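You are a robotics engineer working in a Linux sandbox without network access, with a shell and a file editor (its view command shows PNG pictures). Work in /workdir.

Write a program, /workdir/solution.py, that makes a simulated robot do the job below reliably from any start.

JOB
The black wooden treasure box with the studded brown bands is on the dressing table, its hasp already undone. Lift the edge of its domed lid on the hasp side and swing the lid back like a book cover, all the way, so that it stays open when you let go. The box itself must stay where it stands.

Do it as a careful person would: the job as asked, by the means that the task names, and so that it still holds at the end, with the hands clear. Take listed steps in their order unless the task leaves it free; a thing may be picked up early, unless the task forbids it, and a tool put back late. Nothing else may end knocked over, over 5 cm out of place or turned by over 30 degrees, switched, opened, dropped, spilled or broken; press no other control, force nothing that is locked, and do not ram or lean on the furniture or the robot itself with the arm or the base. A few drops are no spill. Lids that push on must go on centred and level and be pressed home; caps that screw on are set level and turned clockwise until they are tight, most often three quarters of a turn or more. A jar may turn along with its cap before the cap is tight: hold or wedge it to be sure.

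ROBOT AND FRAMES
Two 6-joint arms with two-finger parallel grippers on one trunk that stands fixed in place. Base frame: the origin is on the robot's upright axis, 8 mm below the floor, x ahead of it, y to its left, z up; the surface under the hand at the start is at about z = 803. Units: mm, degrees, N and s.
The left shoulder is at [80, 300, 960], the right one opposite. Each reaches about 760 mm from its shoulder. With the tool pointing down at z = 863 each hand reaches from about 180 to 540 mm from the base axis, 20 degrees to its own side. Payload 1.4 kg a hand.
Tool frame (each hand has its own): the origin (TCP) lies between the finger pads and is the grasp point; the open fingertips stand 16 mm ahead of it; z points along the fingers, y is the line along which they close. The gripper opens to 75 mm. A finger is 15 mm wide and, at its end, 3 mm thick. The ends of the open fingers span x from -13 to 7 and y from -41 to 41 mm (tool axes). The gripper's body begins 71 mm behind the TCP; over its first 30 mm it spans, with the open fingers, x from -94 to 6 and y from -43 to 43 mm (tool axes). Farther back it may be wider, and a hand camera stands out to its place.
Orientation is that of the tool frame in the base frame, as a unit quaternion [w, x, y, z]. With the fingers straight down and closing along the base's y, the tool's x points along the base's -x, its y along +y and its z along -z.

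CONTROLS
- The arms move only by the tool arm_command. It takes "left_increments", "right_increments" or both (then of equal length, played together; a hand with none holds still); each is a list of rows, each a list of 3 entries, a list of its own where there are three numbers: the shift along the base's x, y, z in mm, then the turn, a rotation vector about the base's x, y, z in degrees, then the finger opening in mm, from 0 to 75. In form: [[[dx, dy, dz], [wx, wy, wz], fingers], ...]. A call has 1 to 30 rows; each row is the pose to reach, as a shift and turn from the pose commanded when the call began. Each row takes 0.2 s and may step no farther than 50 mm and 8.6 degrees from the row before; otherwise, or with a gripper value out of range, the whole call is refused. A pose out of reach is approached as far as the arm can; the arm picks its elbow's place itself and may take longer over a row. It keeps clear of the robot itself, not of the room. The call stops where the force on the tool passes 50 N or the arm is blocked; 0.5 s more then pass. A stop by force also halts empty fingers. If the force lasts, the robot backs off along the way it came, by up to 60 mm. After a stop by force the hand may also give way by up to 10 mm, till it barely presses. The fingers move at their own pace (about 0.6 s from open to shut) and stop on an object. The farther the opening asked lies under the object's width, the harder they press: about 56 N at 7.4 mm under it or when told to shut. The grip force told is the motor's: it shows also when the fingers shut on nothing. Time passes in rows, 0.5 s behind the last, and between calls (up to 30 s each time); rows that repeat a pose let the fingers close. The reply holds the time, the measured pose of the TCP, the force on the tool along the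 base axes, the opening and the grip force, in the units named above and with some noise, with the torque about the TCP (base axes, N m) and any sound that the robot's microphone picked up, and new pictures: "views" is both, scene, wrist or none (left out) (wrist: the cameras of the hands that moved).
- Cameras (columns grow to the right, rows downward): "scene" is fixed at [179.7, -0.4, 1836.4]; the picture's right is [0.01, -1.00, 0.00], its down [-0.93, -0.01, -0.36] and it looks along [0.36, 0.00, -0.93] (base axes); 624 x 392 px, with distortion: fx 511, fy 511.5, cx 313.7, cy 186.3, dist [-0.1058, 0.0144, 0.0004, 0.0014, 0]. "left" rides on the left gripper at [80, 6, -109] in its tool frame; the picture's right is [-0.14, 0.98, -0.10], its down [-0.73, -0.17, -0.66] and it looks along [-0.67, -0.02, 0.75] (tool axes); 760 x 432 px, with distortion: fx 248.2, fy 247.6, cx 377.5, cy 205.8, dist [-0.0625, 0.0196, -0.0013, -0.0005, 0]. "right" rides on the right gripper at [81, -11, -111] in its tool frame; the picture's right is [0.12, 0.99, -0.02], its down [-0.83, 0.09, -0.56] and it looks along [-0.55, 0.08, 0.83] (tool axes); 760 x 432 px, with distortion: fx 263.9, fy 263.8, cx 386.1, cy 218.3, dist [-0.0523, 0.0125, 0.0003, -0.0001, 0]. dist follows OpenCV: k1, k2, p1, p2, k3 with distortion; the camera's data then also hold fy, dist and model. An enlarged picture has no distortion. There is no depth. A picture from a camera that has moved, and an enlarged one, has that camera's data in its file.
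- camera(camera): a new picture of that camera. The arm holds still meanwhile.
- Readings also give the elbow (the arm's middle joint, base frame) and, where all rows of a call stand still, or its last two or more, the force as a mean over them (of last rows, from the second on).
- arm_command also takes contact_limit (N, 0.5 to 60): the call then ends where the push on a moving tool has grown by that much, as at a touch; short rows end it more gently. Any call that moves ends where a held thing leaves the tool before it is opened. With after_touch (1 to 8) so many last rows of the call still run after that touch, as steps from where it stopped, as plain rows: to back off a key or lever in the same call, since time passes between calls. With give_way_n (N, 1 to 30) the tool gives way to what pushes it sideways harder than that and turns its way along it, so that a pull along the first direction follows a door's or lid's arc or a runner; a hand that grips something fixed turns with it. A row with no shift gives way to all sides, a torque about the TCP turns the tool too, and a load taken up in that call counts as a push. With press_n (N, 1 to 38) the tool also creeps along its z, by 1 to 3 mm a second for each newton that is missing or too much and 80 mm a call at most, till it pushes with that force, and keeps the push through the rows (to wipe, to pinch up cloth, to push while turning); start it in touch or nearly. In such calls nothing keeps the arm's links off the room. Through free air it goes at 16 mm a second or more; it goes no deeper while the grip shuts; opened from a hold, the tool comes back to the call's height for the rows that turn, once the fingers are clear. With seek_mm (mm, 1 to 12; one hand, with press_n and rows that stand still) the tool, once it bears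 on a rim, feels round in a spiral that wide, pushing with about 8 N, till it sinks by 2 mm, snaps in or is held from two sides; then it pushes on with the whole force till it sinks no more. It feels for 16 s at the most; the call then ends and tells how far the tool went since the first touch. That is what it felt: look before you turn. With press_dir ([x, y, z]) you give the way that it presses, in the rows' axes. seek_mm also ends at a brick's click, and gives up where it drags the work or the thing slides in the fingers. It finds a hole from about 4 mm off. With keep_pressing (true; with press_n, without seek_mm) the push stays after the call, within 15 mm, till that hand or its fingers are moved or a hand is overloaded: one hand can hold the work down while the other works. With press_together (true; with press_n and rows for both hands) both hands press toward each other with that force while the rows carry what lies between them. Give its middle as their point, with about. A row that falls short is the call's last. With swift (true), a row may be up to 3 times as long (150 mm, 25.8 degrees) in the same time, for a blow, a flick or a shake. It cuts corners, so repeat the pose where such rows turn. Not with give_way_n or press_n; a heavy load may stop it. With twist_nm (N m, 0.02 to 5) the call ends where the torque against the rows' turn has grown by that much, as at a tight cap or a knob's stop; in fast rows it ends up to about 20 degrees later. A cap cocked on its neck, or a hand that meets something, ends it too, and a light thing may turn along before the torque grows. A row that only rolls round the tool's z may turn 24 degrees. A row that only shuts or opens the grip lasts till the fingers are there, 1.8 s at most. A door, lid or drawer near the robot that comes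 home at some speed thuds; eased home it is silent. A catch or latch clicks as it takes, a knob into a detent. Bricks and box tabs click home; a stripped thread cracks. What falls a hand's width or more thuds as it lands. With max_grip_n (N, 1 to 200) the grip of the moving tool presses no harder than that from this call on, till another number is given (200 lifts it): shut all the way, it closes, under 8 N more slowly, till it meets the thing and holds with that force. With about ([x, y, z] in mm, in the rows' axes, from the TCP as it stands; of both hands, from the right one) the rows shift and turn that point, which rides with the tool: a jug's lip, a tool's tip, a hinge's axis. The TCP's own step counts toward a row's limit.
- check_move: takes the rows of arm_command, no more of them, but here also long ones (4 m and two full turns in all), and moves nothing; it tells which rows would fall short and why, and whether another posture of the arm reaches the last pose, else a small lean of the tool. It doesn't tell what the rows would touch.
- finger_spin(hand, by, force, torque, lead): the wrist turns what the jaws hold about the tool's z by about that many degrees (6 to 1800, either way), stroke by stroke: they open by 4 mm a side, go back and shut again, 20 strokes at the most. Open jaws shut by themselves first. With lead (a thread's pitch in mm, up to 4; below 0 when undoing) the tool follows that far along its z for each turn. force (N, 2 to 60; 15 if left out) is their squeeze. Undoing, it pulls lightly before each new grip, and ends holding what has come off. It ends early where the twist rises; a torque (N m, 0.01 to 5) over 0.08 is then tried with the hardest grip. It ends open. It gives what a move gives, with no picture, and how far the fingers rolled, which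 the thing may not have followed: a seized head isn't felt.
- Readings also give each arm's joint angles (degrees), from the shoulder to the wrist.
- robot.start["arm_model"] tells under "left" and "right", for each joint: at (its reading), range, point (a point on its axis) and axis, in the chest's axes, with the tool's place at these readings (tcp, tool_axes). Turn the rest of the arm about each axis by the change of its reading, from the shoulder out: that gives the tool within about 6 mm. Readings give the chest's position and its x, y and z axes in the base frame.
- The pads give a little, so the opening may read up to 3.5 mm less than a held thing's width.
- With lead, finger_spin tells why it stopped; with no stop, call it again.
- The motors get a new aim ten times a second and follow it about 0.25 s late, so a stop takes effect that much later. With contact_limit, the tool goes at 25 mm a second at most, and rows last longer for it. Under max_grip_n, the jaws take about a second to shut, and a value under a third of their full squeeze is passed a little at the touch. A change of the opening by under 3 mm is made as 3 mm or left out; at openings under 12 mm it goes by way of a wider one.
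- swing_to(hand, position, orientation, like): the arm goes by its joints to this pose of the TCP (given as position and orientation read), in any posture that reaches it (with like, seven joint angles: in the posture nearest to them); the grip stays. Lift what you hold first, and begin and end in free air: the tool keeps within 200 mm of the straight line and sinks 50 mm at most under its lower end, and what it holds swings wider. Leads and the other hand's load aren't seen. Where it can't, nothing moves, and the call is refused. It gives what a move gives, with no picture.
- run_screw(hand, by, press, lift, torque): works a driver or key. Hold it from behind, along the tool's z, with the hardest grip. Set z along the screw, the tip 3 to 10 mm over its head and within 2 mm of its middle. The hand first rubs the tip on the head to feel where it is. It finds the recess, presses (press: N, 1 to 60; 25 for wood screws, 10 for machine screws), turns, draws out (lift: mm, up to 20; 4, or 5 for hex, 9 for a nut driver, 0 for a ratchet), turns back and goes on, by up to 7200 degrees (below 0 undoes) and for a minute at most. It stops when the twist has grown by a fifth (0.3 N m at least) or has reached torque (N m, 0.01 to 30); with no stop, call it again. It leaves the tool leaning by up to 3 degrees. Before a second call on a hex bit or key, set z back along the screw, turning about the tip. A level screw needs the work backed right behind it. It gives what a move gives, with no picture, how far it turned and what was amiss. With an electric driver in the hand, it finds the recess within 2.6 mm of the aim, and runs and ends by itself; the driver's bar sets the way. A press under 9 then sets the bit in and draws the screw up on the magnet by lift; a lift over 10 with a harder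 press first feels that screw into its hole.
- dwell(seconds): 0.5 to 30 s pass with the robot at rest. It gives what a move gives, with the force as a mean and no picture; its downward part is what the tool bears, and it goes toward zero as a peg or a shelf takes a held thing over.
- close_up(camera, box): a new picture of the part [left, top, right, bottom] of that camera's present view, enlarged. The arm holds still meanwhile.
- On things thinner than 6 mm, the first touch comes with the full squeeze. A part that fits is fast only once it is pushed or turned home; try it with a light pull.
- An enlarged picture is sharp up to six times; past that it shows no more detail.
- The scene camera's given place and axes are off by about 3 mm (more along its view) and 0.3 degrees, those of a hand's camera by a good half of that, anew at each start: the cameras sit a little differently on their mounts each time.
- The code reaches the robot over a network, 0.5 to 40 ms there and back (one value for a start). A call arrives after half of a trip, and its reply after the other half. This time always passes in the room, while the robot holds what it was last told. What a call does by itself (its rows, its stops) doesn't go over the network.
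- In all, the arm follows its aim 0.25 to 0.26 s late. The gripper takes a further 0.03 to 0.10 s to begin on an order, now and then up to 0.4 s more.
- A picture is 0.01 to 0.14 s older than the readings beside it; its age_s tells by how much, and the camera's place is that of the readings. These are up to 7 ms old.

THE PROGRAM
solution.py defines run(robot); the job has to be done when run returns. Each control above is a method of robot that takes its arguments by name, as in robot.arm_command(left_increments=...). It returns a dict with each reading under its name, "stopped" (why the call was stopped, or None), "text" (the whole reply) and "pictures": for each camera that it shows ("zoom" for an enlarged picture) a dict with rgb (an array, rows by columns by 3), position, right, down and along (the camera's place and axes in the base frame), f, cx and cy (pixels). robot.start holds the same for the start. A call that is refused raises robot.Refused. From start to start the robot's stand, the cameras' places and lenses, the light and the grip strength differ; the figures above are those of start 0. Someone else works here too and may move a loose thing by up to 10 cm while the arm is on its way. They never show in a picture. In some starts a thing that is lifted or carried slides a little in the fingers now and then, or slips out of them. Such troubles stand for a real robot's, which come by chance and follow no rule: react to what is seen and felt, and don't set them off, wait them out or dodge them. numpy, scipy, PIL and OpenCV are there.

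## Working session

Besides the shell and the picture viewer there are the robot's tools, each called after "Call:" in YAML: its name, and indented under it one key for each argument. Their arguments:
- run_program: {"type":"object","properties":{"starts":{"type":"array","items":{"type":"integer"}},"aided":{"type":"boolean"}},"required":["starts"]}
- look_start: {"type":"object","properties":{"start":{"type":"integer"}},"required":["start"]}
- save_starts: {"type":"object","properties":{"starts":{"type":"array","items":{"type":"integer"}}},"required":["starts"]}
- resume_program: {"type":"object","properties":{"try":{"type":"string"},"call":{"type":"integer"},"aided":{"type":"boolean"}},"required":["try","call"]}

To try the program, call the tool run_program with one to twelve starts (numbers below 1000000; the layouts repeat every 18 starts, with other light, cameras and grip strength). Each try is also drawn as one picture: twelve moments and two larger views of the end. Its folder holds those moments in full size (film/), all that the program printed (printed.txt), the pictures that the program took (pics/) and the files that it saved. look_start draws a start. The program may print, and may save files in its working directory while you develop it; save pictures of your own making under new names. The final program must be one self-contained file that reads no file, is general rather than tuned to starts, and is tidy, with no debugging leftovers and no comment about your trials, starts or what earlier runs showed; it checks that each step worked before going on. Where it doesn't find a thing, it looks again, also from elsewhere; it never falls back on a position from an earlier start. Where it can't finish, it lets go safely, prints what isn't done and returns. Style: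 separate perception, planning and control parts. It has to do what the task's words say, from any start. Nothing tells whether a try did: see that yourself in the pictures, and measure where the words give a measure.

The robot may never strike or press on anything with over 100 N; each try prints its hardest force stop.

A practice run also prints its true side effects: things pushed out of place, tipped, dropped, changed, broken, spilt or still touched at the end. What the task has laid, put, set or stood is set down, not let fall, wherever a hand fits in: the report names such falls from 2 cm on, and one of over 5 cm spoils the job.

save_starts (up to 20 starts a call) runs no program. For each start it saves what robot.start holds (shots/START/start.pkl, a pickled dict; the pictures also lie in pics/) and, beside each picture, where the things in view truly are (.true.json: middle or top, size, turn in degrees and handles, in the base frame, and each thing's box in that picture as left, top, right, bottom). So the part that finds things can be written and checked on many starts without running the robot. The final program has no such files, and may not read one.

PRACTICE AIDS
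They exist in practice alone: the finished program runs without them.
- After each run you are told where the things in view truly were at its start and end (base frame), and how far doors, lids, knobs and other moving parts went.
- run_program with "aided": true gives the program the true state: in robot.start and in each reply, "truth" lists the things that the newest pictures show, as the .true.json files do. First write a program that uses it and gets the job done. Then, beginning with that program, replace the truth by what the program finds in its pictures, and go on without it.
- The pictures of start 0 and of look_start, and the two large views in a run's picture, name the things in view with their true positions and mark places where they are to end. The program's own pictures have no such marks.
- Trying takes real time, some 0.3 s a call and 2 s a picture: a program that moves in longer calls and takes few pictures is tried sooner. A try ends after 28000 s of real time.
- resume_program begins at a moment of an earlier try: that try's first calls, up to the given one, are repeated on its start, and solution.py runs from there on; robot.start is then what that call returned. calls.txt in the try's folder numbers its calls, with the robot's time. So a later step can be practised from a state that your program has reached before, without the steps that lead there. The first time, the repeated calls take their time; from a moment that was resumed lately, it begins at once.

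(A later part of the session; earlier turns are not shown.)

View /workdir/pics/w.png

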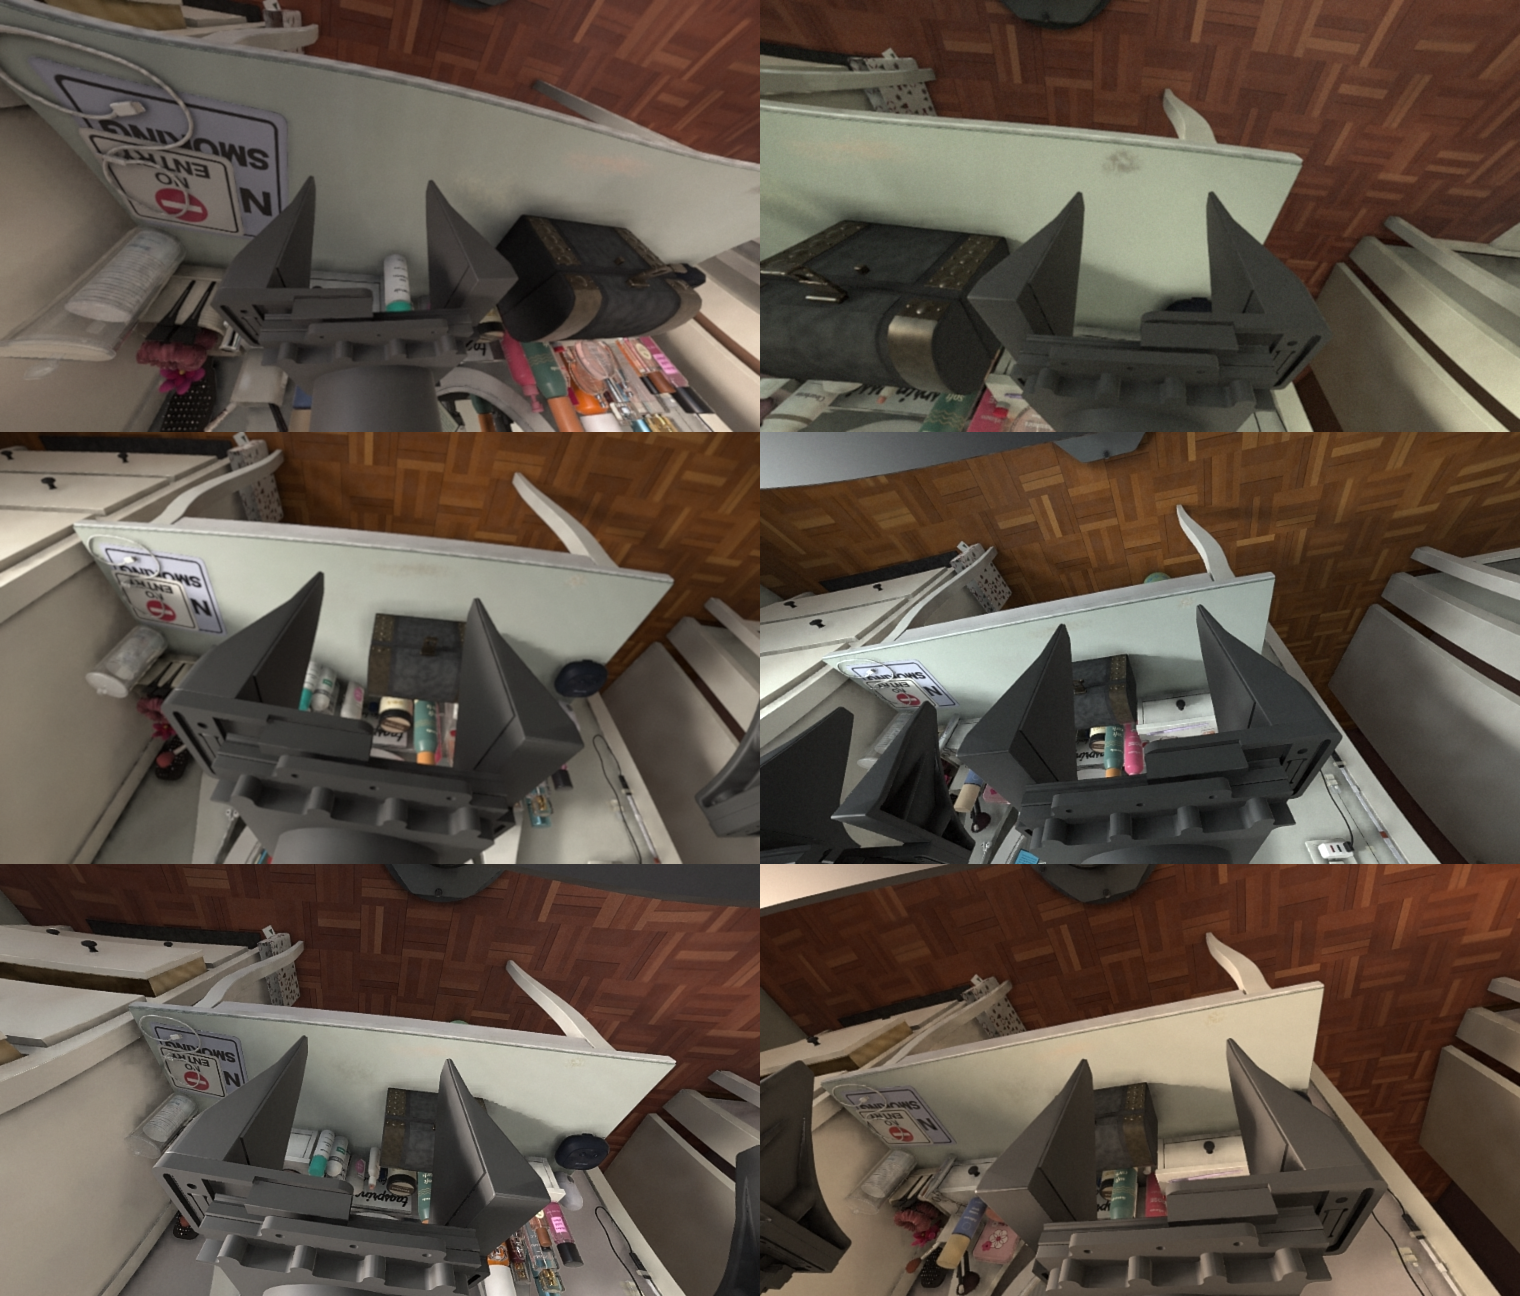

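```bash
cd /workdir; cat > kin.py <<'E'
import numpy as np, pickle
from scipy.spatial.transform import Rotation as Rot
from scipy.optimize import least_squares
np.set_printoptions(suppress=True,precision=1,linewidth=200)
M=pickle.load(open('/workdir/shots/0/start.pkl','rb'))['arm_model']
def fk(side,q):
    m=M[side];R=np.eye(3);t=np.zeros(3);pts=[]
    for i in range(7):
        a=np.array(m['axis'][i]);p=np.array(m['point'][i])
        pts.append(R@p+t+[0,0,960])
        if not a.any(): continue
        r=Rot.from_rotvec(a/np.linalg.norm(a)*np.radians(q[i]-m['at'][i])).as_matrix()
        t=R@(p-r@p)+t;R=R@r
    return R@np.array(m['tcp'])+t+[0,0,960],R@np.array(m['tool_axes']).T,np.array(pts)
def ik(side,p,R,q0=None):
    m=M[side];idx=[0,1,3,4,5,6];rg=np.array(m['range'])[idx]
    def full(x):
        q=np.zeros(7);q[idx]=x;return q
    def f(x):
        a,b,_=fk(side,full(x));return np.r_[a-p,200*Rot.from_matrix(b@R.T).as_rotvec()]
    x0=np.array(m['at'] if q0 is None else q0)[idx]
    r=least_squares(f,np.clip(x0,rg[:,0]+.1,rg[:,1]-.1),bounds=(rg[:,0],rg[:,1]))
    return full(r.x),np.linalg.norm(r.fun)
DOWN=np.diag([-1.,1,-1])
def ori(pitch,yaw=0,roll=0):
    "pitch: degrees below level"
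    return Rot.from_euler('ZY',[yaw,pitch-90],degrees=True).as_matrix()@DOWN@Rot.from_euler('z',roll,degrees=True).as_matrix()
if __name__=='__main__':
    for p in ([385,90,880],[400,0,900],[530,0,760],[400,0,780]):
        for pitch,yaw,roll in ((25,0,0),(25,-20,0),(15,0,0),(25,-20,90),(25,-20,-90),(25,0,90),(25,0,-90)):
            q,e=ik('left',np.array(p,float),ori(pitch,yaw,roll));print(p,pitch,yaw,roll,q,round(e,1))
    for p in ([690,0,890],[640,0,1020],[560,90,1020]):
        for pitch,yaw,roll in ((45,0,0),(60,0,0),(45,-20,0),(70,-20,90),(70,-20,-90)):
            q,e=ik('left',np.array(p,float),ori(pitch,yaw,roll));print(p,pitch,yaw,roll,q,round(e,1))
E
python3 kin.py
cat > common.py <<'E'
import numpy as np, pickle
from scipy.spatial.transform import Rotation as Rot
np.set_printoptions(suppress=True,precision=1,linewidth=200)
DOWN=np.diag([-1.,1,-1])
def ori(pitch,yaw=0,roll=0):
    return Rot.from_euler('ZY',[yaw,pitch-90],degrees=True).as_matrix()@DOWN@Rot.from_euler('z',roll,degrees=True).as_matrix()
def q2R(q): return Rot.from_quat([q[1],q[2],q[3],q[0]]).as_matrix()
class Bot:
    def __init__(s,robot):
        s.r=robot;s.last=robot.start;s.log=[]
        s.cmd={h:s.pose(h) for h in('left','right')}
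        s.T={}
        s.note(robot.start,'start')
    def note(s,rep,tag):
        t=rep.get('truth')
        if t:
            if isinstance(t,dict): t=t.get('things',t)
            for x in t: s.T[x['name']]=x
        if rep.get('pictures'): s.log.append((tag,rep))
    def pose(s,h): return np.array(s.last[h+'_position']),q2R(s.last[h+'_orientation'])
    def path(s,h,poses,g,tag='',step=30,ang=6,**kw):
        p0,R0=s.cmd[h];rows=[];pa,Ra=p0,R0
        for p,R in poses:
            w=Rot.from_matrix(R@Ra.T).as_rotvec()
            n=int(max(1,np.ceil(np.linalg.norm(p-pa)/step),np.ceil(np.degrees(np.linalg.norm(w))/ang)))
            for i in range(1,n+1): rows.append((pa+(p-pa)*i/n,Rot.from_rotvec(w*i/n).as_matrix()@Ra))
            pa,Ra=np.array(p,float),R
        while rows:
            ch,rows=rows[:30],rows[30:]
            p0,R0=s.cmd[h]
            inc=[[(p-p0).tolist(),Rot.from_matrix(R@R0.T).as_rotvec(degrees=True).tolist(),g] for p,R in ch]
            k=dict(kw)
            if rows: k.pop('views',None)
            s.last=s.r.arm_command(**{h+'_increments':inc},**k)
            s.cmd[h]=ch[-1]
            s.note(s.last,tag)
            if s.last['stopped']:
                print('STOPPED',s.last['stopped']);s.cmd[h]=s.pose(h);break
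        p,R=s.pose(h)
        print(tag,h,'cmd',s.cmd[h][0],'err',p-s.cmd[h][0],Rot.from_matrix(R@s.cmd[h][1].T).as_rotvec(degrees=True),'F',s.last[h+'_contact_force'],[ (k,v) for k,v in s.last.items() if 'sound' in k])
        return s.last
    def go(s,h,p,R,g,tag='',**kw): return s.path(h,[(np.array(p,float),R)],g,tag,**kw)
    def cam(s,c,tag=''):
        r=s.r.camera(camera=c);s.note(r,tag);return r
    def zoom(s,c,box,tag=''):
        r=s.r.close_up(camera=c,box=[int(b) for b in box]);s.note(r,tag);return r
    def save(s): pickle.dump(s.log,open('log.pkl','wb'))
def proj(c,P):
    d=np.atleast_2d(P)-c['position'];z=d@c['along'];x=d@c['right']/z;y=d@c['down']/z
    k=c.get('dist');
    if k is not None:
        r=x*x+y*y;g=1+k[0]*r+k[1]*r*r+k[4]*r**3
        x,y=x*g+2*k[2]*x*y+k[3]*(r+2*x*x),y*g+k[2]*(r+2*y*y)+2*k[3]*x*y
    return np.c_[c['f']*x+c['cx'],c.get('fy',c['f'])*y+c['cy']]
E
cp common.py solution.py; cat >> solution.py <<'E'
def run(robot):
    b=Bot(robot)
    try:
        print(robot.start['truth'] if not b.T else list(b.T))
        H=np.array(b.T['treasure box hasp']['pivot']);L=np.array(b.T['treasure box lid']['centre'])
        sc=robot.start['pictures']['scene']
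        u,v=proj(sc,L)[0]
        r=b.zoom('scene',[u-90,v-50,u+90,v+65],'zoom');print(r['text']);print({k:(v if k!='rgb' else v.shape) for k,v in r['pictures']['zoom'].items()})
        b.go('left',[360,250,960],ori(80),75,'a')
        b.go('left',H+[-100,0,60],ori(70),75,'front70',views='wrist')
        b.go('left',H+[-70,0,20],ori(45),75,'front45',views='wrist')
        b.go('right',H+[-40,-200,10],ori(50,90),75,'side',views='wrist')
        b.go('left',H+[-60,0,0],ori(25),0,'front25',views='both')
        r=b.cam('right','side2');print(r['text'])
        u,v=proj(r['pictures']['right'],H+[-60,0,0])[0]
        b.zoom('right',[u-160,v-90,u+160,v+90],'zoomside')
        u,v=proj(sc,H+[-80,0,0])[0]
        b.zoom('scene',[u-110,v-70,u+110,v+70],'zoomtop')
    finally: b.save()
E
```

```text
[385, 90, 880] 25 0 0 [ 47.4   8.1   0.  144.2 -27.8 131.9  24.7] 0.0
[385, 90, 880] 25 -20 0 [ 39.4   4.3   0.  152.  -40.  107.5   8.5] 0.0
[385, 90, 880] 15 0 0 [ 50.1  14.3   0.  151.  -52.6 137.8  17.2] 0.0
[385, 90, 880] 25 -20 90 [ 49.9  15.5   0.  153.5 -50.7 116.8 -76.3] 0.0
[385, 90, 880] 25 -20 -90 [ 30.5  12.    0.  161.2 -57.8  99.5  94.5] 0.0
[385, 90, 880] 25 0 90 [ 55.5  20.3   0.  139.9 -30.7 138.4 -58.4] 0.0
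[385, 90, 880] 25 0 -90 [ 43.6  11.3   0.  157.4 -45.9 128.7 111.9] 0.0
[400, 0, 900] 25 0 0 [ 55.3  19.2   0.  121.8 -11.6 138.2  31.4] 0.0
[400, 0, 900] 25 -20 0 [ 49.7  13.9   0.  132.6 -28.2 116.7  13.6] 0.0
[400, 0, 900] 15 0 0 [ 57.5  22.    0.  129.3 -34.8 144.6  22.1] 0.0
[400, 0, 900] 25 -20 90 [ 57.7  22.4   0.  132.4 -34.3 123.6 -71.9] 0.0
[400, 0, 900] 25 -20 -90 [ 44.1  15.8   0.  144.4 -43.1 111.8 100.7] 0.0
[400, 0, 900] 25 0 90 [ 61.2  29.7   0.  115.7 -11.3 142.6 -52.5] 0.0
[400, 0, 900] 25 0 -90 [ 53.1  17.9   0.  137.5 -28.5 136.2 118. ] 3.7
[530, 0, 760] 25 0 0 [ 41.6  55.2   0.  101.4 -34.7 127.   20.6] 0.0
[530, 0, 760] 25 -20 0 [ 36.4  53.3   0.  109.1 -46.5 104.8   7.1] 0.0
[530, 0, 760] 15 0 0 [ 43.1  59.9   0.  105.1 -54.9 131.3  13.6] 0.0
[530, 0, 760] 25 -20 90 [ 42.8  60.4   0.  107.2 -50.8 110.5 -79.9] 0.0
[530, 0, 760] 25 -20 -90 [ 31.1  58.5   0.  114.6 -57.7 100.   94.7] 0.0
[530, 0, 760] 25 0 90 [ 47.1  64.3   0.   92.9 -32.7 131.6 -65.5] 0.0
[530, 0, 760] 25 0 -90 [ 38.7  58.2   0.  111.9 -49.2 124.5 108.7] 0.0
[400, 0, 780] 25 0 0 [ 55.3  40.5   0.  125.8 -37.  138.2  31.4] 0.0
[400, 0, 780] 25 -20 0 [ 49.7  39.4   0.  135.6 -56.8 116.7  13.6] 0.0
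[400, 0, 780] 15 0 0 [ 57.5  47.2   0.  129.1 -59.8 144.6  22.1] 0.0
[400, 0, 780] 25 -20 90 [ 57.7  49.1   0.  131.  -59.6 123.6 -71.9] 0.0
[400, 0, 780] 25 -20 -90 [ 44.1  48.2   0.  142.2 -73.4 111.8 100.7] 0.0
[400, 0, 780] 25 0 90 [ 61.2  50.9   0.  115.9 -32.7 142.6 -52.5] 0.0
[400, 0, 780] 25 0 -90 [ 53.1  46.5   0.  136.7 -56.4 136.2 118. ] 3.7
[690, 0, 890] 45 0 0 [ 28.8  77.5   0.   13.8  39.8 109.1  19.3] 34.1
[690, 0, 890] 60 0 0 [ 27.1  76.2   0.   13.8  47.4 102.6  21.7] 69.4
[690, 0, 890] 45 -20 0 [26.2 77.3  0.  13.8 38.5 94.2  4.1] 26.1
[690, 0, 890] 70 -20 90 [ 29.6  76.6   0.   13.8  55.4  92.5 -84.3] 68.0
[690, 0, 890] 70 -20 -90 [22.2 76.5  0.  13.8 56.5 91.3 94.2] 62.3
[640, 0, 1020] 45 0 0 [ 31.2  63.    0.   13.8  54.  110.9  20.8] 36.6
[640, 0, 1020] 60 0 0 [ 29.3  62.2   0.   13.8  60.6 103.9  23.2] 72.9
[640, 0, 1020] 45 -20 0 [28.5 62.6  0.  13.8 52.7 95.8  5.5] 28.0
[640, 0, 1020] 70 -20 90 [ 32.2  62.8   0.   13.8  68.3  94.1 -82.5] 71.2
[640, 0, 1020] 70 -20 -90 [23.8 62.4  0.  13.8 69.9 91.3 95.8] 63.9
[560, 90, 1020] 45 0 0 [ 26.9  33.6   0.   60.1  44.6 108.7  19.8] 0.0
[560, 90, 1020] 60 0 0 [ 24.8  56.6   0.   13.8  79.5 102.1  21.4] 11.1
[560, 90, 1020] 45 -20 0 [23.3 30.4  0.  65.7 38.9 92.3  2.3] 0.0
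[560, 90, 1020] 70 -20 90 [ 28.3  57.1   0.   13.8  87.6  92.9 -82.6] 8.1
[560, 90, 1020] 70 -20 -90 [17.9 56.7  0.  14.2 88.  89.2 88.2] 5.4
```

Call:
run_program:
  starts: [0]
  aided: true

```text
start 0: the program ran to its end; ended at 10 s after 9 calls; force stops 0; side effects: treasure lid was not taken as far as it goes; picture: runs/002_start0/film.png
truly, at the start (base frame, mm): treasure box lid middle [570.0, 71.0, 910.0], turned to -0.0 degrees (shut 0.0, open 100.0); charging cable plug middle [469.0, -511.0, 807.0], turned 109.0 degrees; no smoking sign middle [547.0, -469.0, 804.0], turned -91.0 degrees; treasure box hasp middle [488.0, 66.0, 904.0], turned to 100.0 degrees (shut 0.0, open 100.0); speaker power button middle [585.0, 466.0, 845.0], slid to -0.0 (shut 0.0, open 2.0); portable radio speaker middle [612.0, 454.0, 823.0], turned -82.0 degrees; white charging cable middle [510.0, -528.0, 807.0]; no entry sign middle [571.0, -503.0, 805.0], turned -93.0 degrees; treasure box middle [565.0, 71.0, 846.0], turned -86.0 degrees; dry shampoo can cap middle [677.0, -212.0, 905.0], turned -83.0 degrees; dry shampoo can middle [677.0, -212.0, 849.0], turned -83.0 degrees; lilac liner brush middle [692.0, 271.0, 910.0], turned -171.0 degrees; charging cable plug middle [532.0, -556.0, 809.0], turned -99.0 degrees; mascara cap middle [694.0, -410.0, 886.0], turned -136.0 degrees; silver mascara middle [694.0, -410.0, 853.0], turned -136.0 degrees; square perfume bottle middle [710.0, 352.0, 946.0], turned -81.0 degrees
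truly, at the end (base frame, mm): treasure box lid middle [570.0, 71.0, 910.0], turned to -0.0 degrees (shut 0.0, open 100.0); treasure box hasp middle [488.0, 66.0, 904.0], turned to 100.0 degrees (shut 0.0, open 100.0); treasure box middle [565.0, 71.0, 846.0], turned -86.0 degrees; dry shampoo can cap middle [677.0, -212.0, 905.0], turned -83.0 degrees; dry shampoo can middle [677.0, -212.0, 849.0], turned -83.0 degrees; roll-on cap middle [712.0, -153.0, 887.0], turned -63.0 degrees; roll-on deodorant middle [712.0, -153.0, 850.0], turned -63.0 degrees; green mousse can middle [711.0, 116.0, 909.0], turned -126.0 degrees; nail polish cap middle [702.0, 159.0, 848.0], turned -95.0 degrees; nail polish bottle middle [702.0, 159.0, 829.0], turned -95.0 degrees; green mousse can cap middle [711.0, 116.0, 1026.0], turned -126.0 degrees; small face mist cap middle [772.0, -173.0, 908.0], turned -122.0 degrees; white deodorant can middle [777.0, -130.0, 891.0], turned -119.0 degrees; small face mist middle [772.0, -173.0, 852.0], turned -122.0 degrees; lilac liner brush middle [692.0, 271.0, 910.0], turned -171.0 degrees; deodorant spray button middle [777.0, -130.0, 993.0], slid to -0.0 (shut 0.0, open 3.0)
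truly, parts that move: treasure box lid turns from 0 (shut) to 100 (open) degrees: -0 at the start, -0 to -0 on the way, -0 at the end; treasure box hasp turns from 0 (shut) to 100 (open) degrees: 100 at the start, 100 to 100 on the way, 100 at the end; speaker power button slides from 0 (shut) to 2 (open) mm: -0 at the start, -0 to -0 on the way, -0 at the end; wide table drawer slides from 0 (shut) to 295 (open) mm: -0 at the start, -0 to -0 on the way, -0 at the end; deodorant spray button slides from 0 (shut) to 3 (open) mm: -0 at the start, -0 to -0 on the way, -0 at the end
['treasure box lid', 'charging cable plug', 'no smoking sign', 'treasure box hasp', 'speaker power button', 'portable radio speaker', 'white charging cable', 'no entry sign', 'treasure box', 'dry shampoo can cap', 'dry shampoo can', 'lilac liner brush', 'mascara cap', 'silver mascara', 'square perfume bottle']
3.35 times; it has an f, cx and cy of its own
{'position': array([ 179.7,   -0.4, 1836.4]), 'right': array([ 0., -1.,  0.]), 'down': array([-0.9, -0. , -0.4]), 'along': array([ 0.4,  0. , -0.9]), 'f': 1712.1, 'cx': 429.9, 'cy': 220.5, 'age_s': 0.029, 'rgb': (388, 624, 3)}
a left cmd [360. 250. 960.] err [ 3.  -0.6 -1.1] [-0.3  0.1 -0. ] F [6.7, 0.0, 1.5] []
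front70 left cmd [409.  67. 960.] err [-1.   1.   1.6] [-0.2 -0.  -0. ] F [-5.2, 5.6, -3.2] []
front45 left cmd [439.  67. 920.] err [-0.2  1.2 -4.3] [0.1 0.8 0.3] F [4.5, -3.8, -0.2] []
side right cmd [ 469. -133.  910.] err [ 0.4 -2.5  1.9] [-0.1 -0.4 -0.4] F [2.3, 0.7, 0.0] []
front25 left cmd [449.  67. 900.] err [ 2.8 -0.5  5.5] [-0.7 -0.1  0.1] F [2.3, -1.6, 0.6] []
taken
```

```bash
cd /workdir; ls -R runs/002_start0 | head -60; cat runs/002_start0/calls.txt | cut -c1-200
cat > sheet.py <<'E'
import sys
from PIL import Image
def sheet(files,out,cols=2,scale=1.0):
    ims=[Image.open(f) if isinstance(f,str) else Image.fromarray(f) for f in files]
    ims=[i.resize((int(i.width*scale),int(i.height*scale)),Image.LANCZOS) for i in ims]
    w=max(i.width for i in ims);h=max(i.height for i in ims)
    W=Image.new('RGB',(w*cols,h*((len(ims)+cols-1)//cols)))
    for k,i in enumerate(ims): W.paste(i,(w*(k%cols),h*(k//cols)))
    W.save(out)
if __name__=='__main__': sheet(sys.argv[4:],sys.argv[1],int(sys.argv[2]),float(sys.argv[3]))
E
python3 sheet.py pics/s.png 2 1 $(ls runs/002_start0/pics/*.png | grep -v 000_ | grep -v scene)
```

```text
runs/002_start0:
calls.txt
film
film.png
log.pkl
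pics
printed.txt
solution.py

runs/002_start0/film:
00_0s.png
01_0s.png
02_5s.png
03_5s.png
04_5s.png
05_5s.png
06_10s.png
07_10s.png
08_10s.png
09_10s.png
10_10s.png
11_10s.png

runs/002_start0/pics:
000_left.json
000_left.png
000_right.json
000_right.png
000_scene.json
000_scene.png
001_zoom.json
001_zoom.png
003_left.json
003_left.png
004_left.json
004_left.png
006_right.json
006_right.png
007_left.json
007_left.png
007_scene.json
007_scene.png
008_right.json
008_right.png
009_zoom.json
009_zoom.png
010_zoom.json
010_zoom.png
1 0.1 s close_up
2 1.5 s arm_command
3 3.5 s arm_command
4 5.0 s arm_command
5 9.0 s arm_command
6 10.3 s arm_command
7 10.4 s camera
8 10.4 s close_up
9 10.4 s close_up
```

View /workdir/pics/s.png

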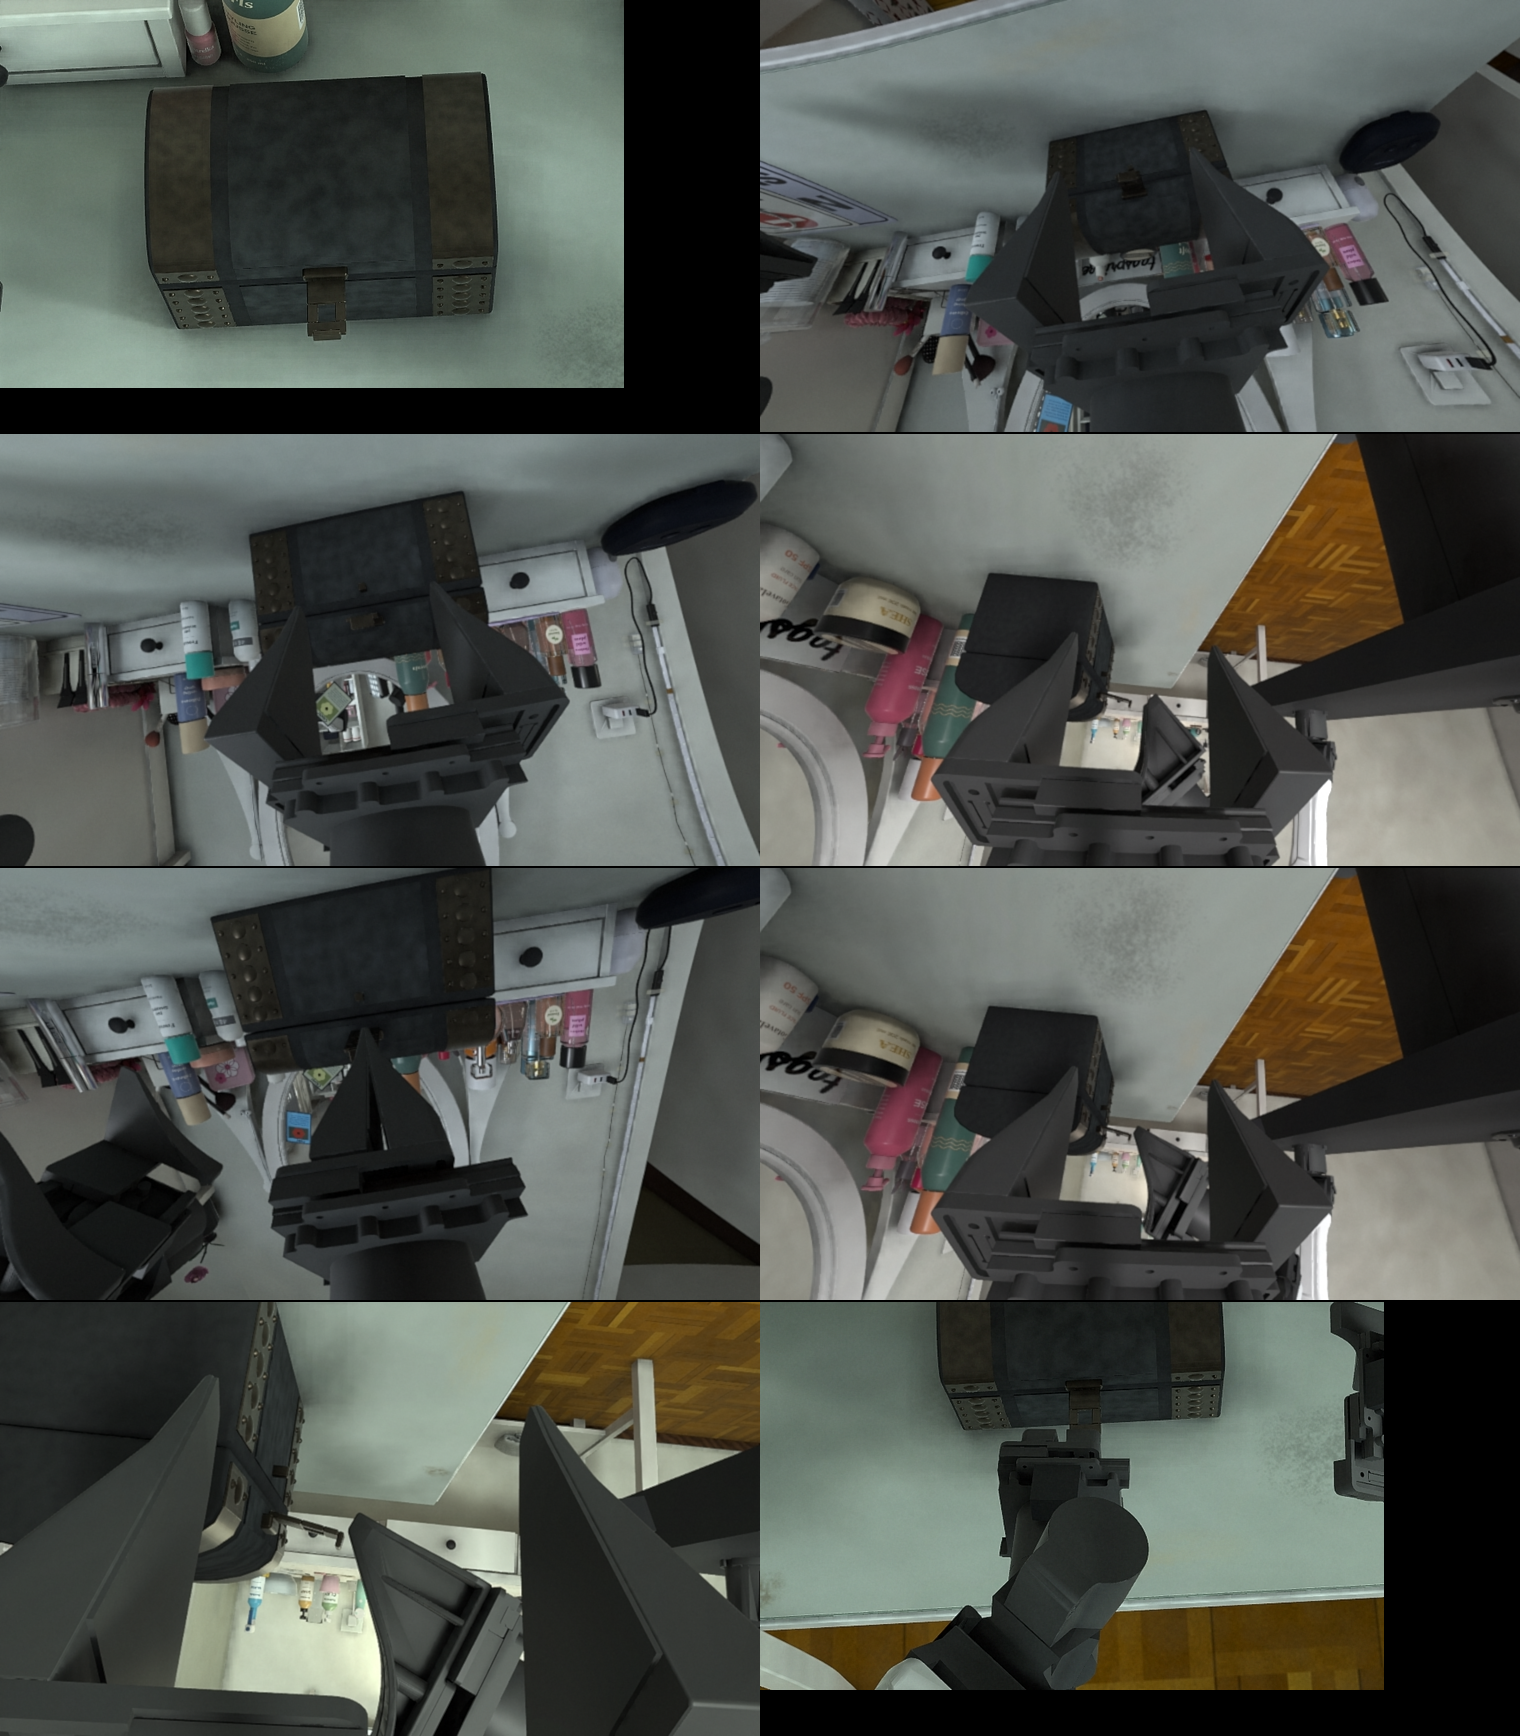

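```bash
cd /workdir; cp common.py solution.py; cat >> solution.py <<'E'
def run(robot):
    b=Bot(robot)
    def st():
        T=b.T;print('    lid',T['treasure box lid']['now'],T['treasure box lid']['pivot'],'hasp',T['treasure box hasp']['now'], [l for l in b.last['text'].split('\n') if not l.startswith(('left','right','chest','time'))])
    try:
        lid=b.T['treasure box lid'];P=np.array(lid['pivot']);H=np.array(b.T['treasure box hasp']['pivot'])
        f=P-H;f[2]=0;s=np.linalg.norm(f)/119.3;f/=np.linalg.norm(f);yaw=np.degrees(np.arctan2(f[1],f[0]));up=np.array([0,0,1.])
        def pose(r,a,pitch):
            R=ori(pitch,yaw-20,90);a=np.radians(a)
            tip=P-f*r*np.cos(a)+up*r*np.sin(a)
            return tip-R@np.array([-3,0,16.]),R
        b.go('left',[360,250,960],ori(80),75,'a')
        b.go('right',[400,-250,980],ori(80),75,'a')
        b.go('right',H+[30,-190,70],ori(55,90),75,'side')
        b.go('left',H+[-100,0,50],ori(15,yaw-20,90),75,'look',views='both')
        b.go('left',*pose(185*s,-4,15),0,'pre',views='wrist')
        b.go('left',*pose(137*s,-5,15),0,'under',views='both');st()
        def side(tag):
            r=b.cam('right',tag);u,v=proj(r['pictures']['right'],H+[30,0,40])[0]
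            b.zoom('right',[u-130,v-100,u+130,v+100],tag);st()
        side('under')
        for r,a in ((137,10),(135,20),(125,25),(105,25),(100,35),(100,50),(100,60),(100,70),(100,80),(100,90)):
            b.go('left',*pose(r*s,a,15),0,f'r{r}a{a}',step=8)
            side(f'r{r}a{a}')
    finally: b.save()
E
```

```text
(no output)
```

Call:
run_program:
  starts: [0]
  aided: true

```text
start 0: the program ran to its end; ended at 26 s after 38 calls; force stops 0; side effects: treasure lid is still touched; treasure lid was not taken as far as it goes; picture: runs/003_start0/film.png
truly, at the start (base frame, mm): treasure box lid middle [570.0, 71.0, 910.0], turned to -0.0 degrees (shut 0.0, open 100.0); charging cable plug middle [469.0, -511.0, 807.0], turned 109.0 degrees; no smoking sign middle [547.0, -469.0, 804.0], turned -91.0 degrees; treasure box hasp middle [488.0, 66.0, 904.0], turned to 100.0 degrees (shut 0.0, open 100.0); speaker power button middle [585.0, 466.0, 845.0], slid to -0.0 (shut 0.0, open 2.0); portable radio speaker middle [612.0, 454.0, 823.0], turned -82.0 degrees; white charging cable middle [510.0, -528.0, 807.0]; no entry sign middle [571.0, -503.0, 805.0], turned -93.0 degrees; treasure box middle [565.0, 71.0, 846.0], turned -86.0 degrees; dry shampoo can cap middle [677.0, -212.0, 905.0], turned -83.0 degrees; dry shampoo can middle [677.0, -212.0, 849.0], turned -83.0 degrees; lilac liner brush middle [692.0, 271.0, 910.0], turned -171.0 degrees; charging cable plug middle [532.0, -556.0, 809.0], turned -99.0 degrees; mascara cap middle [694.0, -410.0, 886.0], turned -136.0 degrees; silver mascara middle [694.0, -410.0, 853.0], turned -136.0 degrees; square perfume bottle middle [710.0, 352.0, 946.0], turned -81.0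 degrees
truly, at the end (base frame, mm): treasure box lid middle [659.0, 73.0, 950.0], turned to 68.5 degrees (shut 0.0, open 100.0); treasure box hasp middle [623.0, 69.0, 1025.0], turned to 100.0 degrees (shut 0.0, open 100.0); green mousse can cap middle [712.0, 117.0, 1026.0], turned -126.0 degrees; green mousse can middle [712.0, 116.0, 909.0], turned -126.0 degrees; treasure box middle [598.0, 67.0, 846.0], turned -84.0 degrees; dry shampoo can cap middle [677.0, -212.0, 905.0], turned -83.0 degrees; nail polish cap middle [702.0, 159.0, 848.0], turned -95.0 degrees; lip balm lid middle [751.0, 182.0, 919.0], turned -66.0 degrees; roll-on cap middle [712.0, -153.0, 887.0], turned -63.0 degrees; round perfume bottle cap middle [737.0, 249.0, 1028.0], turned -91.0 degrees; red-capped perfume bottle cap middle [793.0, 199.0, 997.0], turned -97.0 degrees; round perfume bottle middle [737.0, 249.0, 962.0], turned -91.0 degrees; lotion pump middle [818.0, 147.0, 1007.0], slid to -0.0 (shut 0.0, open 9.0); roll-on deodorant middle [712.0, -153.0, 850.0], turned -63.0 degrees; red-capped perfume bottle middle [793.0, 199.0, 948.0], turned -97.0 degrees; lilac liner brush middle [692.0, 271.0, 910.0], turned -171.0 degrees
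truly, parts that move: treasure box lid turns from 0 (shut) to 100 (open) degrees: -0 at the start, -0 to 68.5 on the way, 68.5 at the end; treasure box hasp turns from 0 (shut) to 100 (open) degrees: 100 at the start, 100 to 100 on the way, 100 at the end; speaker power button slides from 0 (shut) to 2 (open) mm: -0 at the start, -0 to -0 on the way, -0 at the end; deodorant spray button slides from 0 (shut) to 3 (open) mm: -0 at the start, -0 to -0 on the way, -0 at the end; wide table drawer slides from 0 (shut) to 295 (open) mm: -0 at the start, -0 to -0 on the way, -0 at the end; lotion pump slides from 0 (shut) to 9 (open) mm: -0 at the start, -0 to -0 on the way, -0 at the end
a left cmd [360. 250. 960.] err [ 2.  -0.5 -1.8] [-0.1  0.1 -0.4] F [0.0, -0.2, -1.4] []
a right cmd [ 400. -250.  980.] err [-0.9 -0.8 -5.8] [-0.1  0.8 -0. ] F [-0.7, -1.2, -3.9] []
side right cmd [ 539. -123.  970.] err [-5.3 -5.7  6.3] [-0.8 -0.4 -3.3] F [-9.6, -1.2, -3.0] []
look left cmd [409.  67. 950.] err [1.  1.3 3.9] [-0.8 -0.3  0.7] F [-1.2, 2.0, 3.2] []
pre left cmd [429.9  69.8 880.2] err [-2.6  1.8  0.3] [0.  0.2 0.3] F [-2.6, 1.8, 4.4] []
under left cmd [477.9  73.  881.2] err [-1.7  0.4  3.4] [-0.6 -0.5  0.1] F [-3.8, 1.8, 2.1] []
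    lid -0.0 [628.0, 75.0, 889.0] hasp 100.0 []
    lid -0.0 [628.0, 75.0, 889.0] hasp 100.0 []
r137a10 left cmd [479.4  73.1 916.9] err [ -3.3   1.7 -11.7] [0.8 1.1 0.1] F [-0.1, 0.3, -5.0] []
    lid 2.2 [628.0, 75.0, 889.0] hasp 100.0 []
r135a20 left cmd [487.5  73.7 939.3] err [ -3.7   1.4 -11.1] [0.6 1.2 0.1] F [-0.5, 0.3, -3.8] []
    lid 10.5 [631.0, 75.0, 889.0] hasp 100.0 []
r125a25 left cmd [501.   74.6 946. ] err [-3.5  1.3 -9.6] [0.3 1.  0.1] F [-1.8, 1.0, -2.7] []
    lid 13.8 [641.0, 74.0, 889.0] hasp 100.0 []
r105a25 left cmd [519.1  75.8 937.5] err [-4.8  1.4 -4.9] [0.2 1.  0.1] F [-5.5, 2.9, 2.2] []
    lid 15.0 [646.0, 74.0, 889.0] hasp 100.0 []
r100a35 left cmd [532.3  76.7 950.5] err [-3.7  0.7 -8. ] [0.2 0.9 0. ] F [-3.0, 1.6, -1.1] []
    lid 20.7 [650.0, 74.0, 889.0] hasp 100.0 []
r100a50 left cmd [549.9  77.9 969.7] err [ -3.8  -0.2 -14.7] [0.6 1.5 0. ] F [-1.1, 0.0, -4.3] []
    lid 26.9 [661.0, 73.0, 889.0] hasp 100.0 []
r100a60 left cmd [564.1  78.8 979.7] err [ -3.7  -0.3 -10.7] [0.3 0.9 0.1] F [-2.4, 1.2, -1.7] []
    lid 35.8 [664.0, 72.0, 889.0] hasp 100.0 []
r100a70 left cmd [579.9  79.9 987.1] err [-4.   0.  -2.6] [-0.2  0.5 -0. ] F [-5.0, 2.6, -0.7] []
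    lid 46.5 [664.0, 72.0, 889.0] hasp 100.0 []
r100a80 left cmd [596.7  81.  991.6] err [-3.4 -0.7  4.5] [-0.7 -0.6 -0. ] F [-4.6, 2.1, 0.2] []
    lid 57.1 [663.0, 73.0, 889.0] hasp 100.0 []
r100a90 left cmd [614.   82.2 993.1] err [-1.6 -1.5 11.7] [-1.1 -1.7  0. ] F [-5.3, 1.8, 0.2] []
    lid 68.5 [661.0, 73.0, 889.0] hasp 100.0 []
```

```bash
cd /workdir; cat > show.py <<'E'
import sys,pickle,numpy as np,cv2
from sheet import sheet
def load(run): return pickle.load(open(f'/workdir/runs/{run}/log.pkl','rb'))
def bright(a,g=0.6): return (255*(a/255.)**g).astype(np.uint8)
def show(run,sel,cols=3,scale=1,out='pics/s.png'):
    ims=[]
    for tag,r in load(run):
        for c,p in r['pictures'].items():
            if sel(tag,c):
                a=bright(p['rgb'])
                if p['down'][2]>0.3: a=a[::-1,::-1]
                a=np.ascontiguousarray(a);cv2.putText(a,tag+' '+c,(5,22),0,0.8,(255,255,0),2);ims.append(a)
    sheet(ims,out,cols,scale)
E
python3 -c "
from show import *
show('003_start0',lambda t,c:c=='zoom' and t not in('r100a60','r100a80'),3,0.8)
show('003_start0',lambda t,c:c in('left','scene') and t!='start' and (t,c)!=('look','scene'),2,0.9,'pics/t.png')"
```

```text
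(no output)
```

View /workdir/pics/s.png

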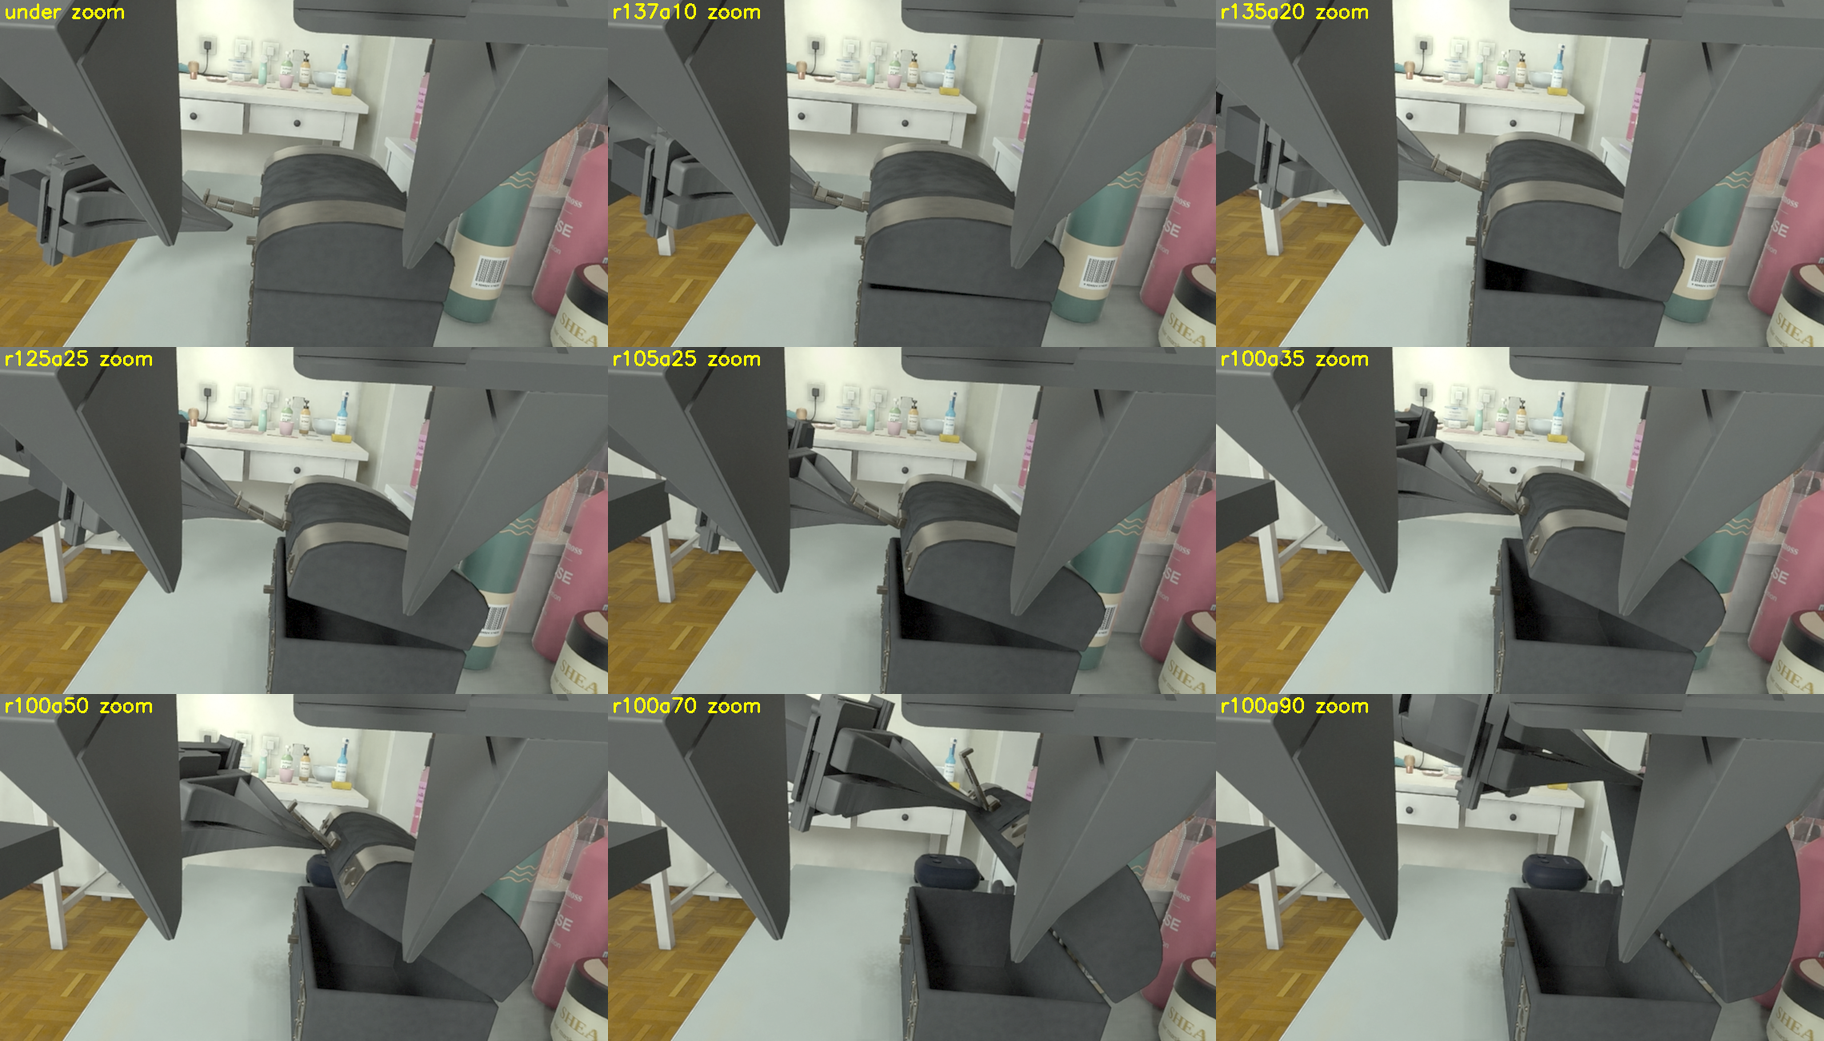

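View /workdir/pics/t.png

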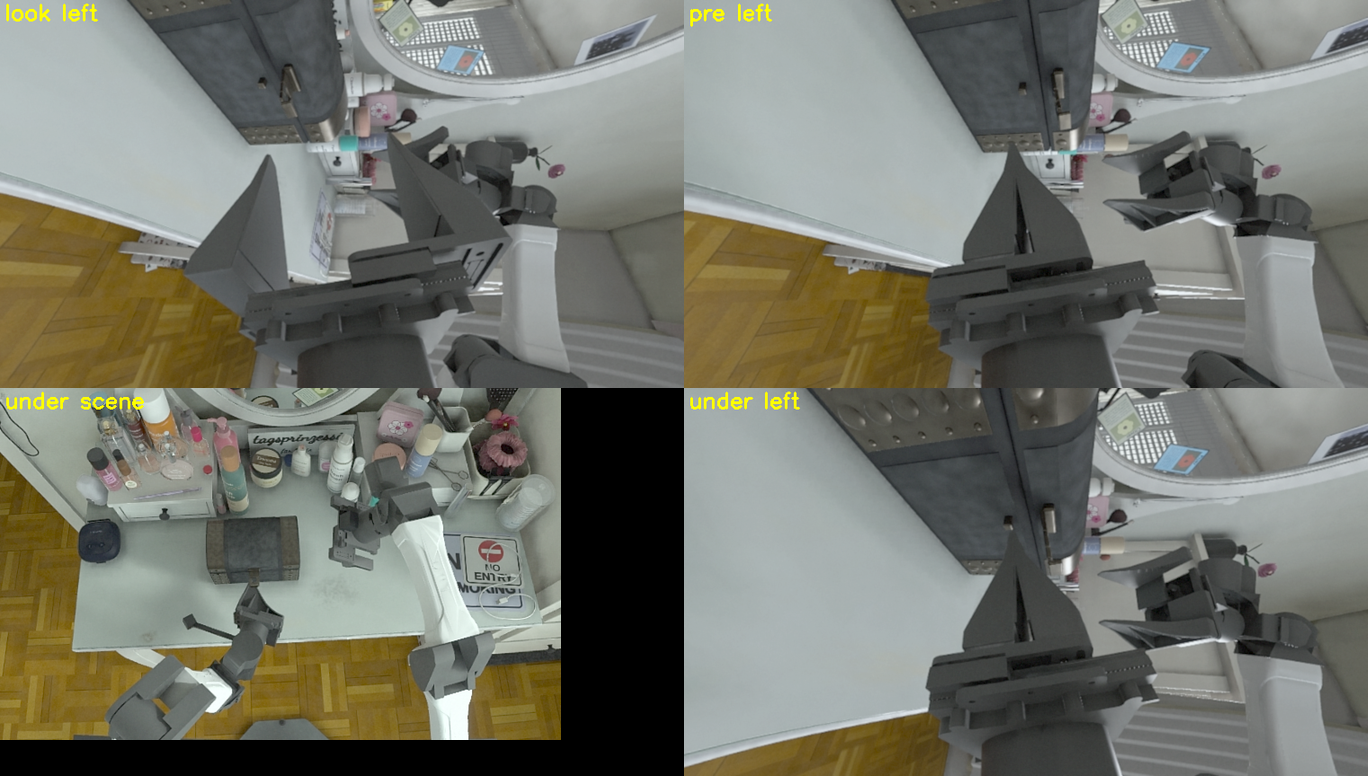

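```bash
cd /workdir; cat >> common.py <<'E'
def servo(b,h,p,R,g,tol=1.5,n=5,first=None):
    "go to p,R keeping the present command offset, then correct by readings"
    for i in range(n):
        pm,Rm=b.pose(h);pc,Rc=b.cmd[h]
        e=p-pm
        if i and np.linalg.norm(e)<tol: break
        import io,contextlib
        with contextlib.redirect_stdout(io.StringIO()):
            b.go(h,pc+e,R@Rm.T@Rc,g,step=10)
        pm,Rm=b.pose(h)
        extra=[l for l in b.last['text'].split('\n') if not l.startswith(('left','right','chest','time'))]
        print('      it',i,'err',pm-p,Rot.from_matrix(Rm@R.T).as_rotvec(degrees=True),'off',b.cmd[h][0]-p,'q',b.last[h+'_joint angles'],extra or '')
E
cp common.py solution.py; cat >> solution.py <<'E'
def run(robot):
    b=Bot(robot)
    def st(tag=''):
        T=b.T;print(tag,'    lid',T['treasure box lid']['now'],T['treasure box lid']['pivot'],'hasp',T['treasure box hasp']['now'])
    try:
        lid=b.T['treasure box lid'];P=np.array(lid['pivot']);H=np.array(b.T['treasure box hasp']['pivot'])
        f=P-H;f[2]=0;s=np.linalg.norm(f)/119.3;f/=np.linalg.norm(f);yaw=np.degrees(np.arctan2(f[1],f[0]));up=np.array([0,0,1.])
        def pose(r,a,pitch):
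            R=ori(pitch,yaw-20,90);a=np.radians(a)
            tip=P-f*r*np.cos(a)+up*r*np.sin(a)
            return tip-R@np.array([-3,0,16.]),R
        b.go('left',[360,250,960],ori(80),75,'a')
        b.go('right',[400,-250,980],ori(80),75,'a')
        b.go('right',H+[10,-190,90],ori(50,80),75,'side')
        b.go('left',H+[-100,0,50],ori(5,yaw-20,90),75,'look')
        b.go('left',*pose(185*s,-4,5),0,'pre')
        servo(b,'left',*pose(137*s,-3,5),0)
        def side(tag):
            r=b.cam('right',tag);st(tag)
        side('under')
        for a in range(5,111,7):
            servo(b,'left',*pose(137*s,a,5),0,tol=2.5,n=3)
            side(f'a{a}')
        b.go('left',*pose(170*s,60,5),0,'back');side('back')
    finally: b.save()
E
```

```text
(no output)
```

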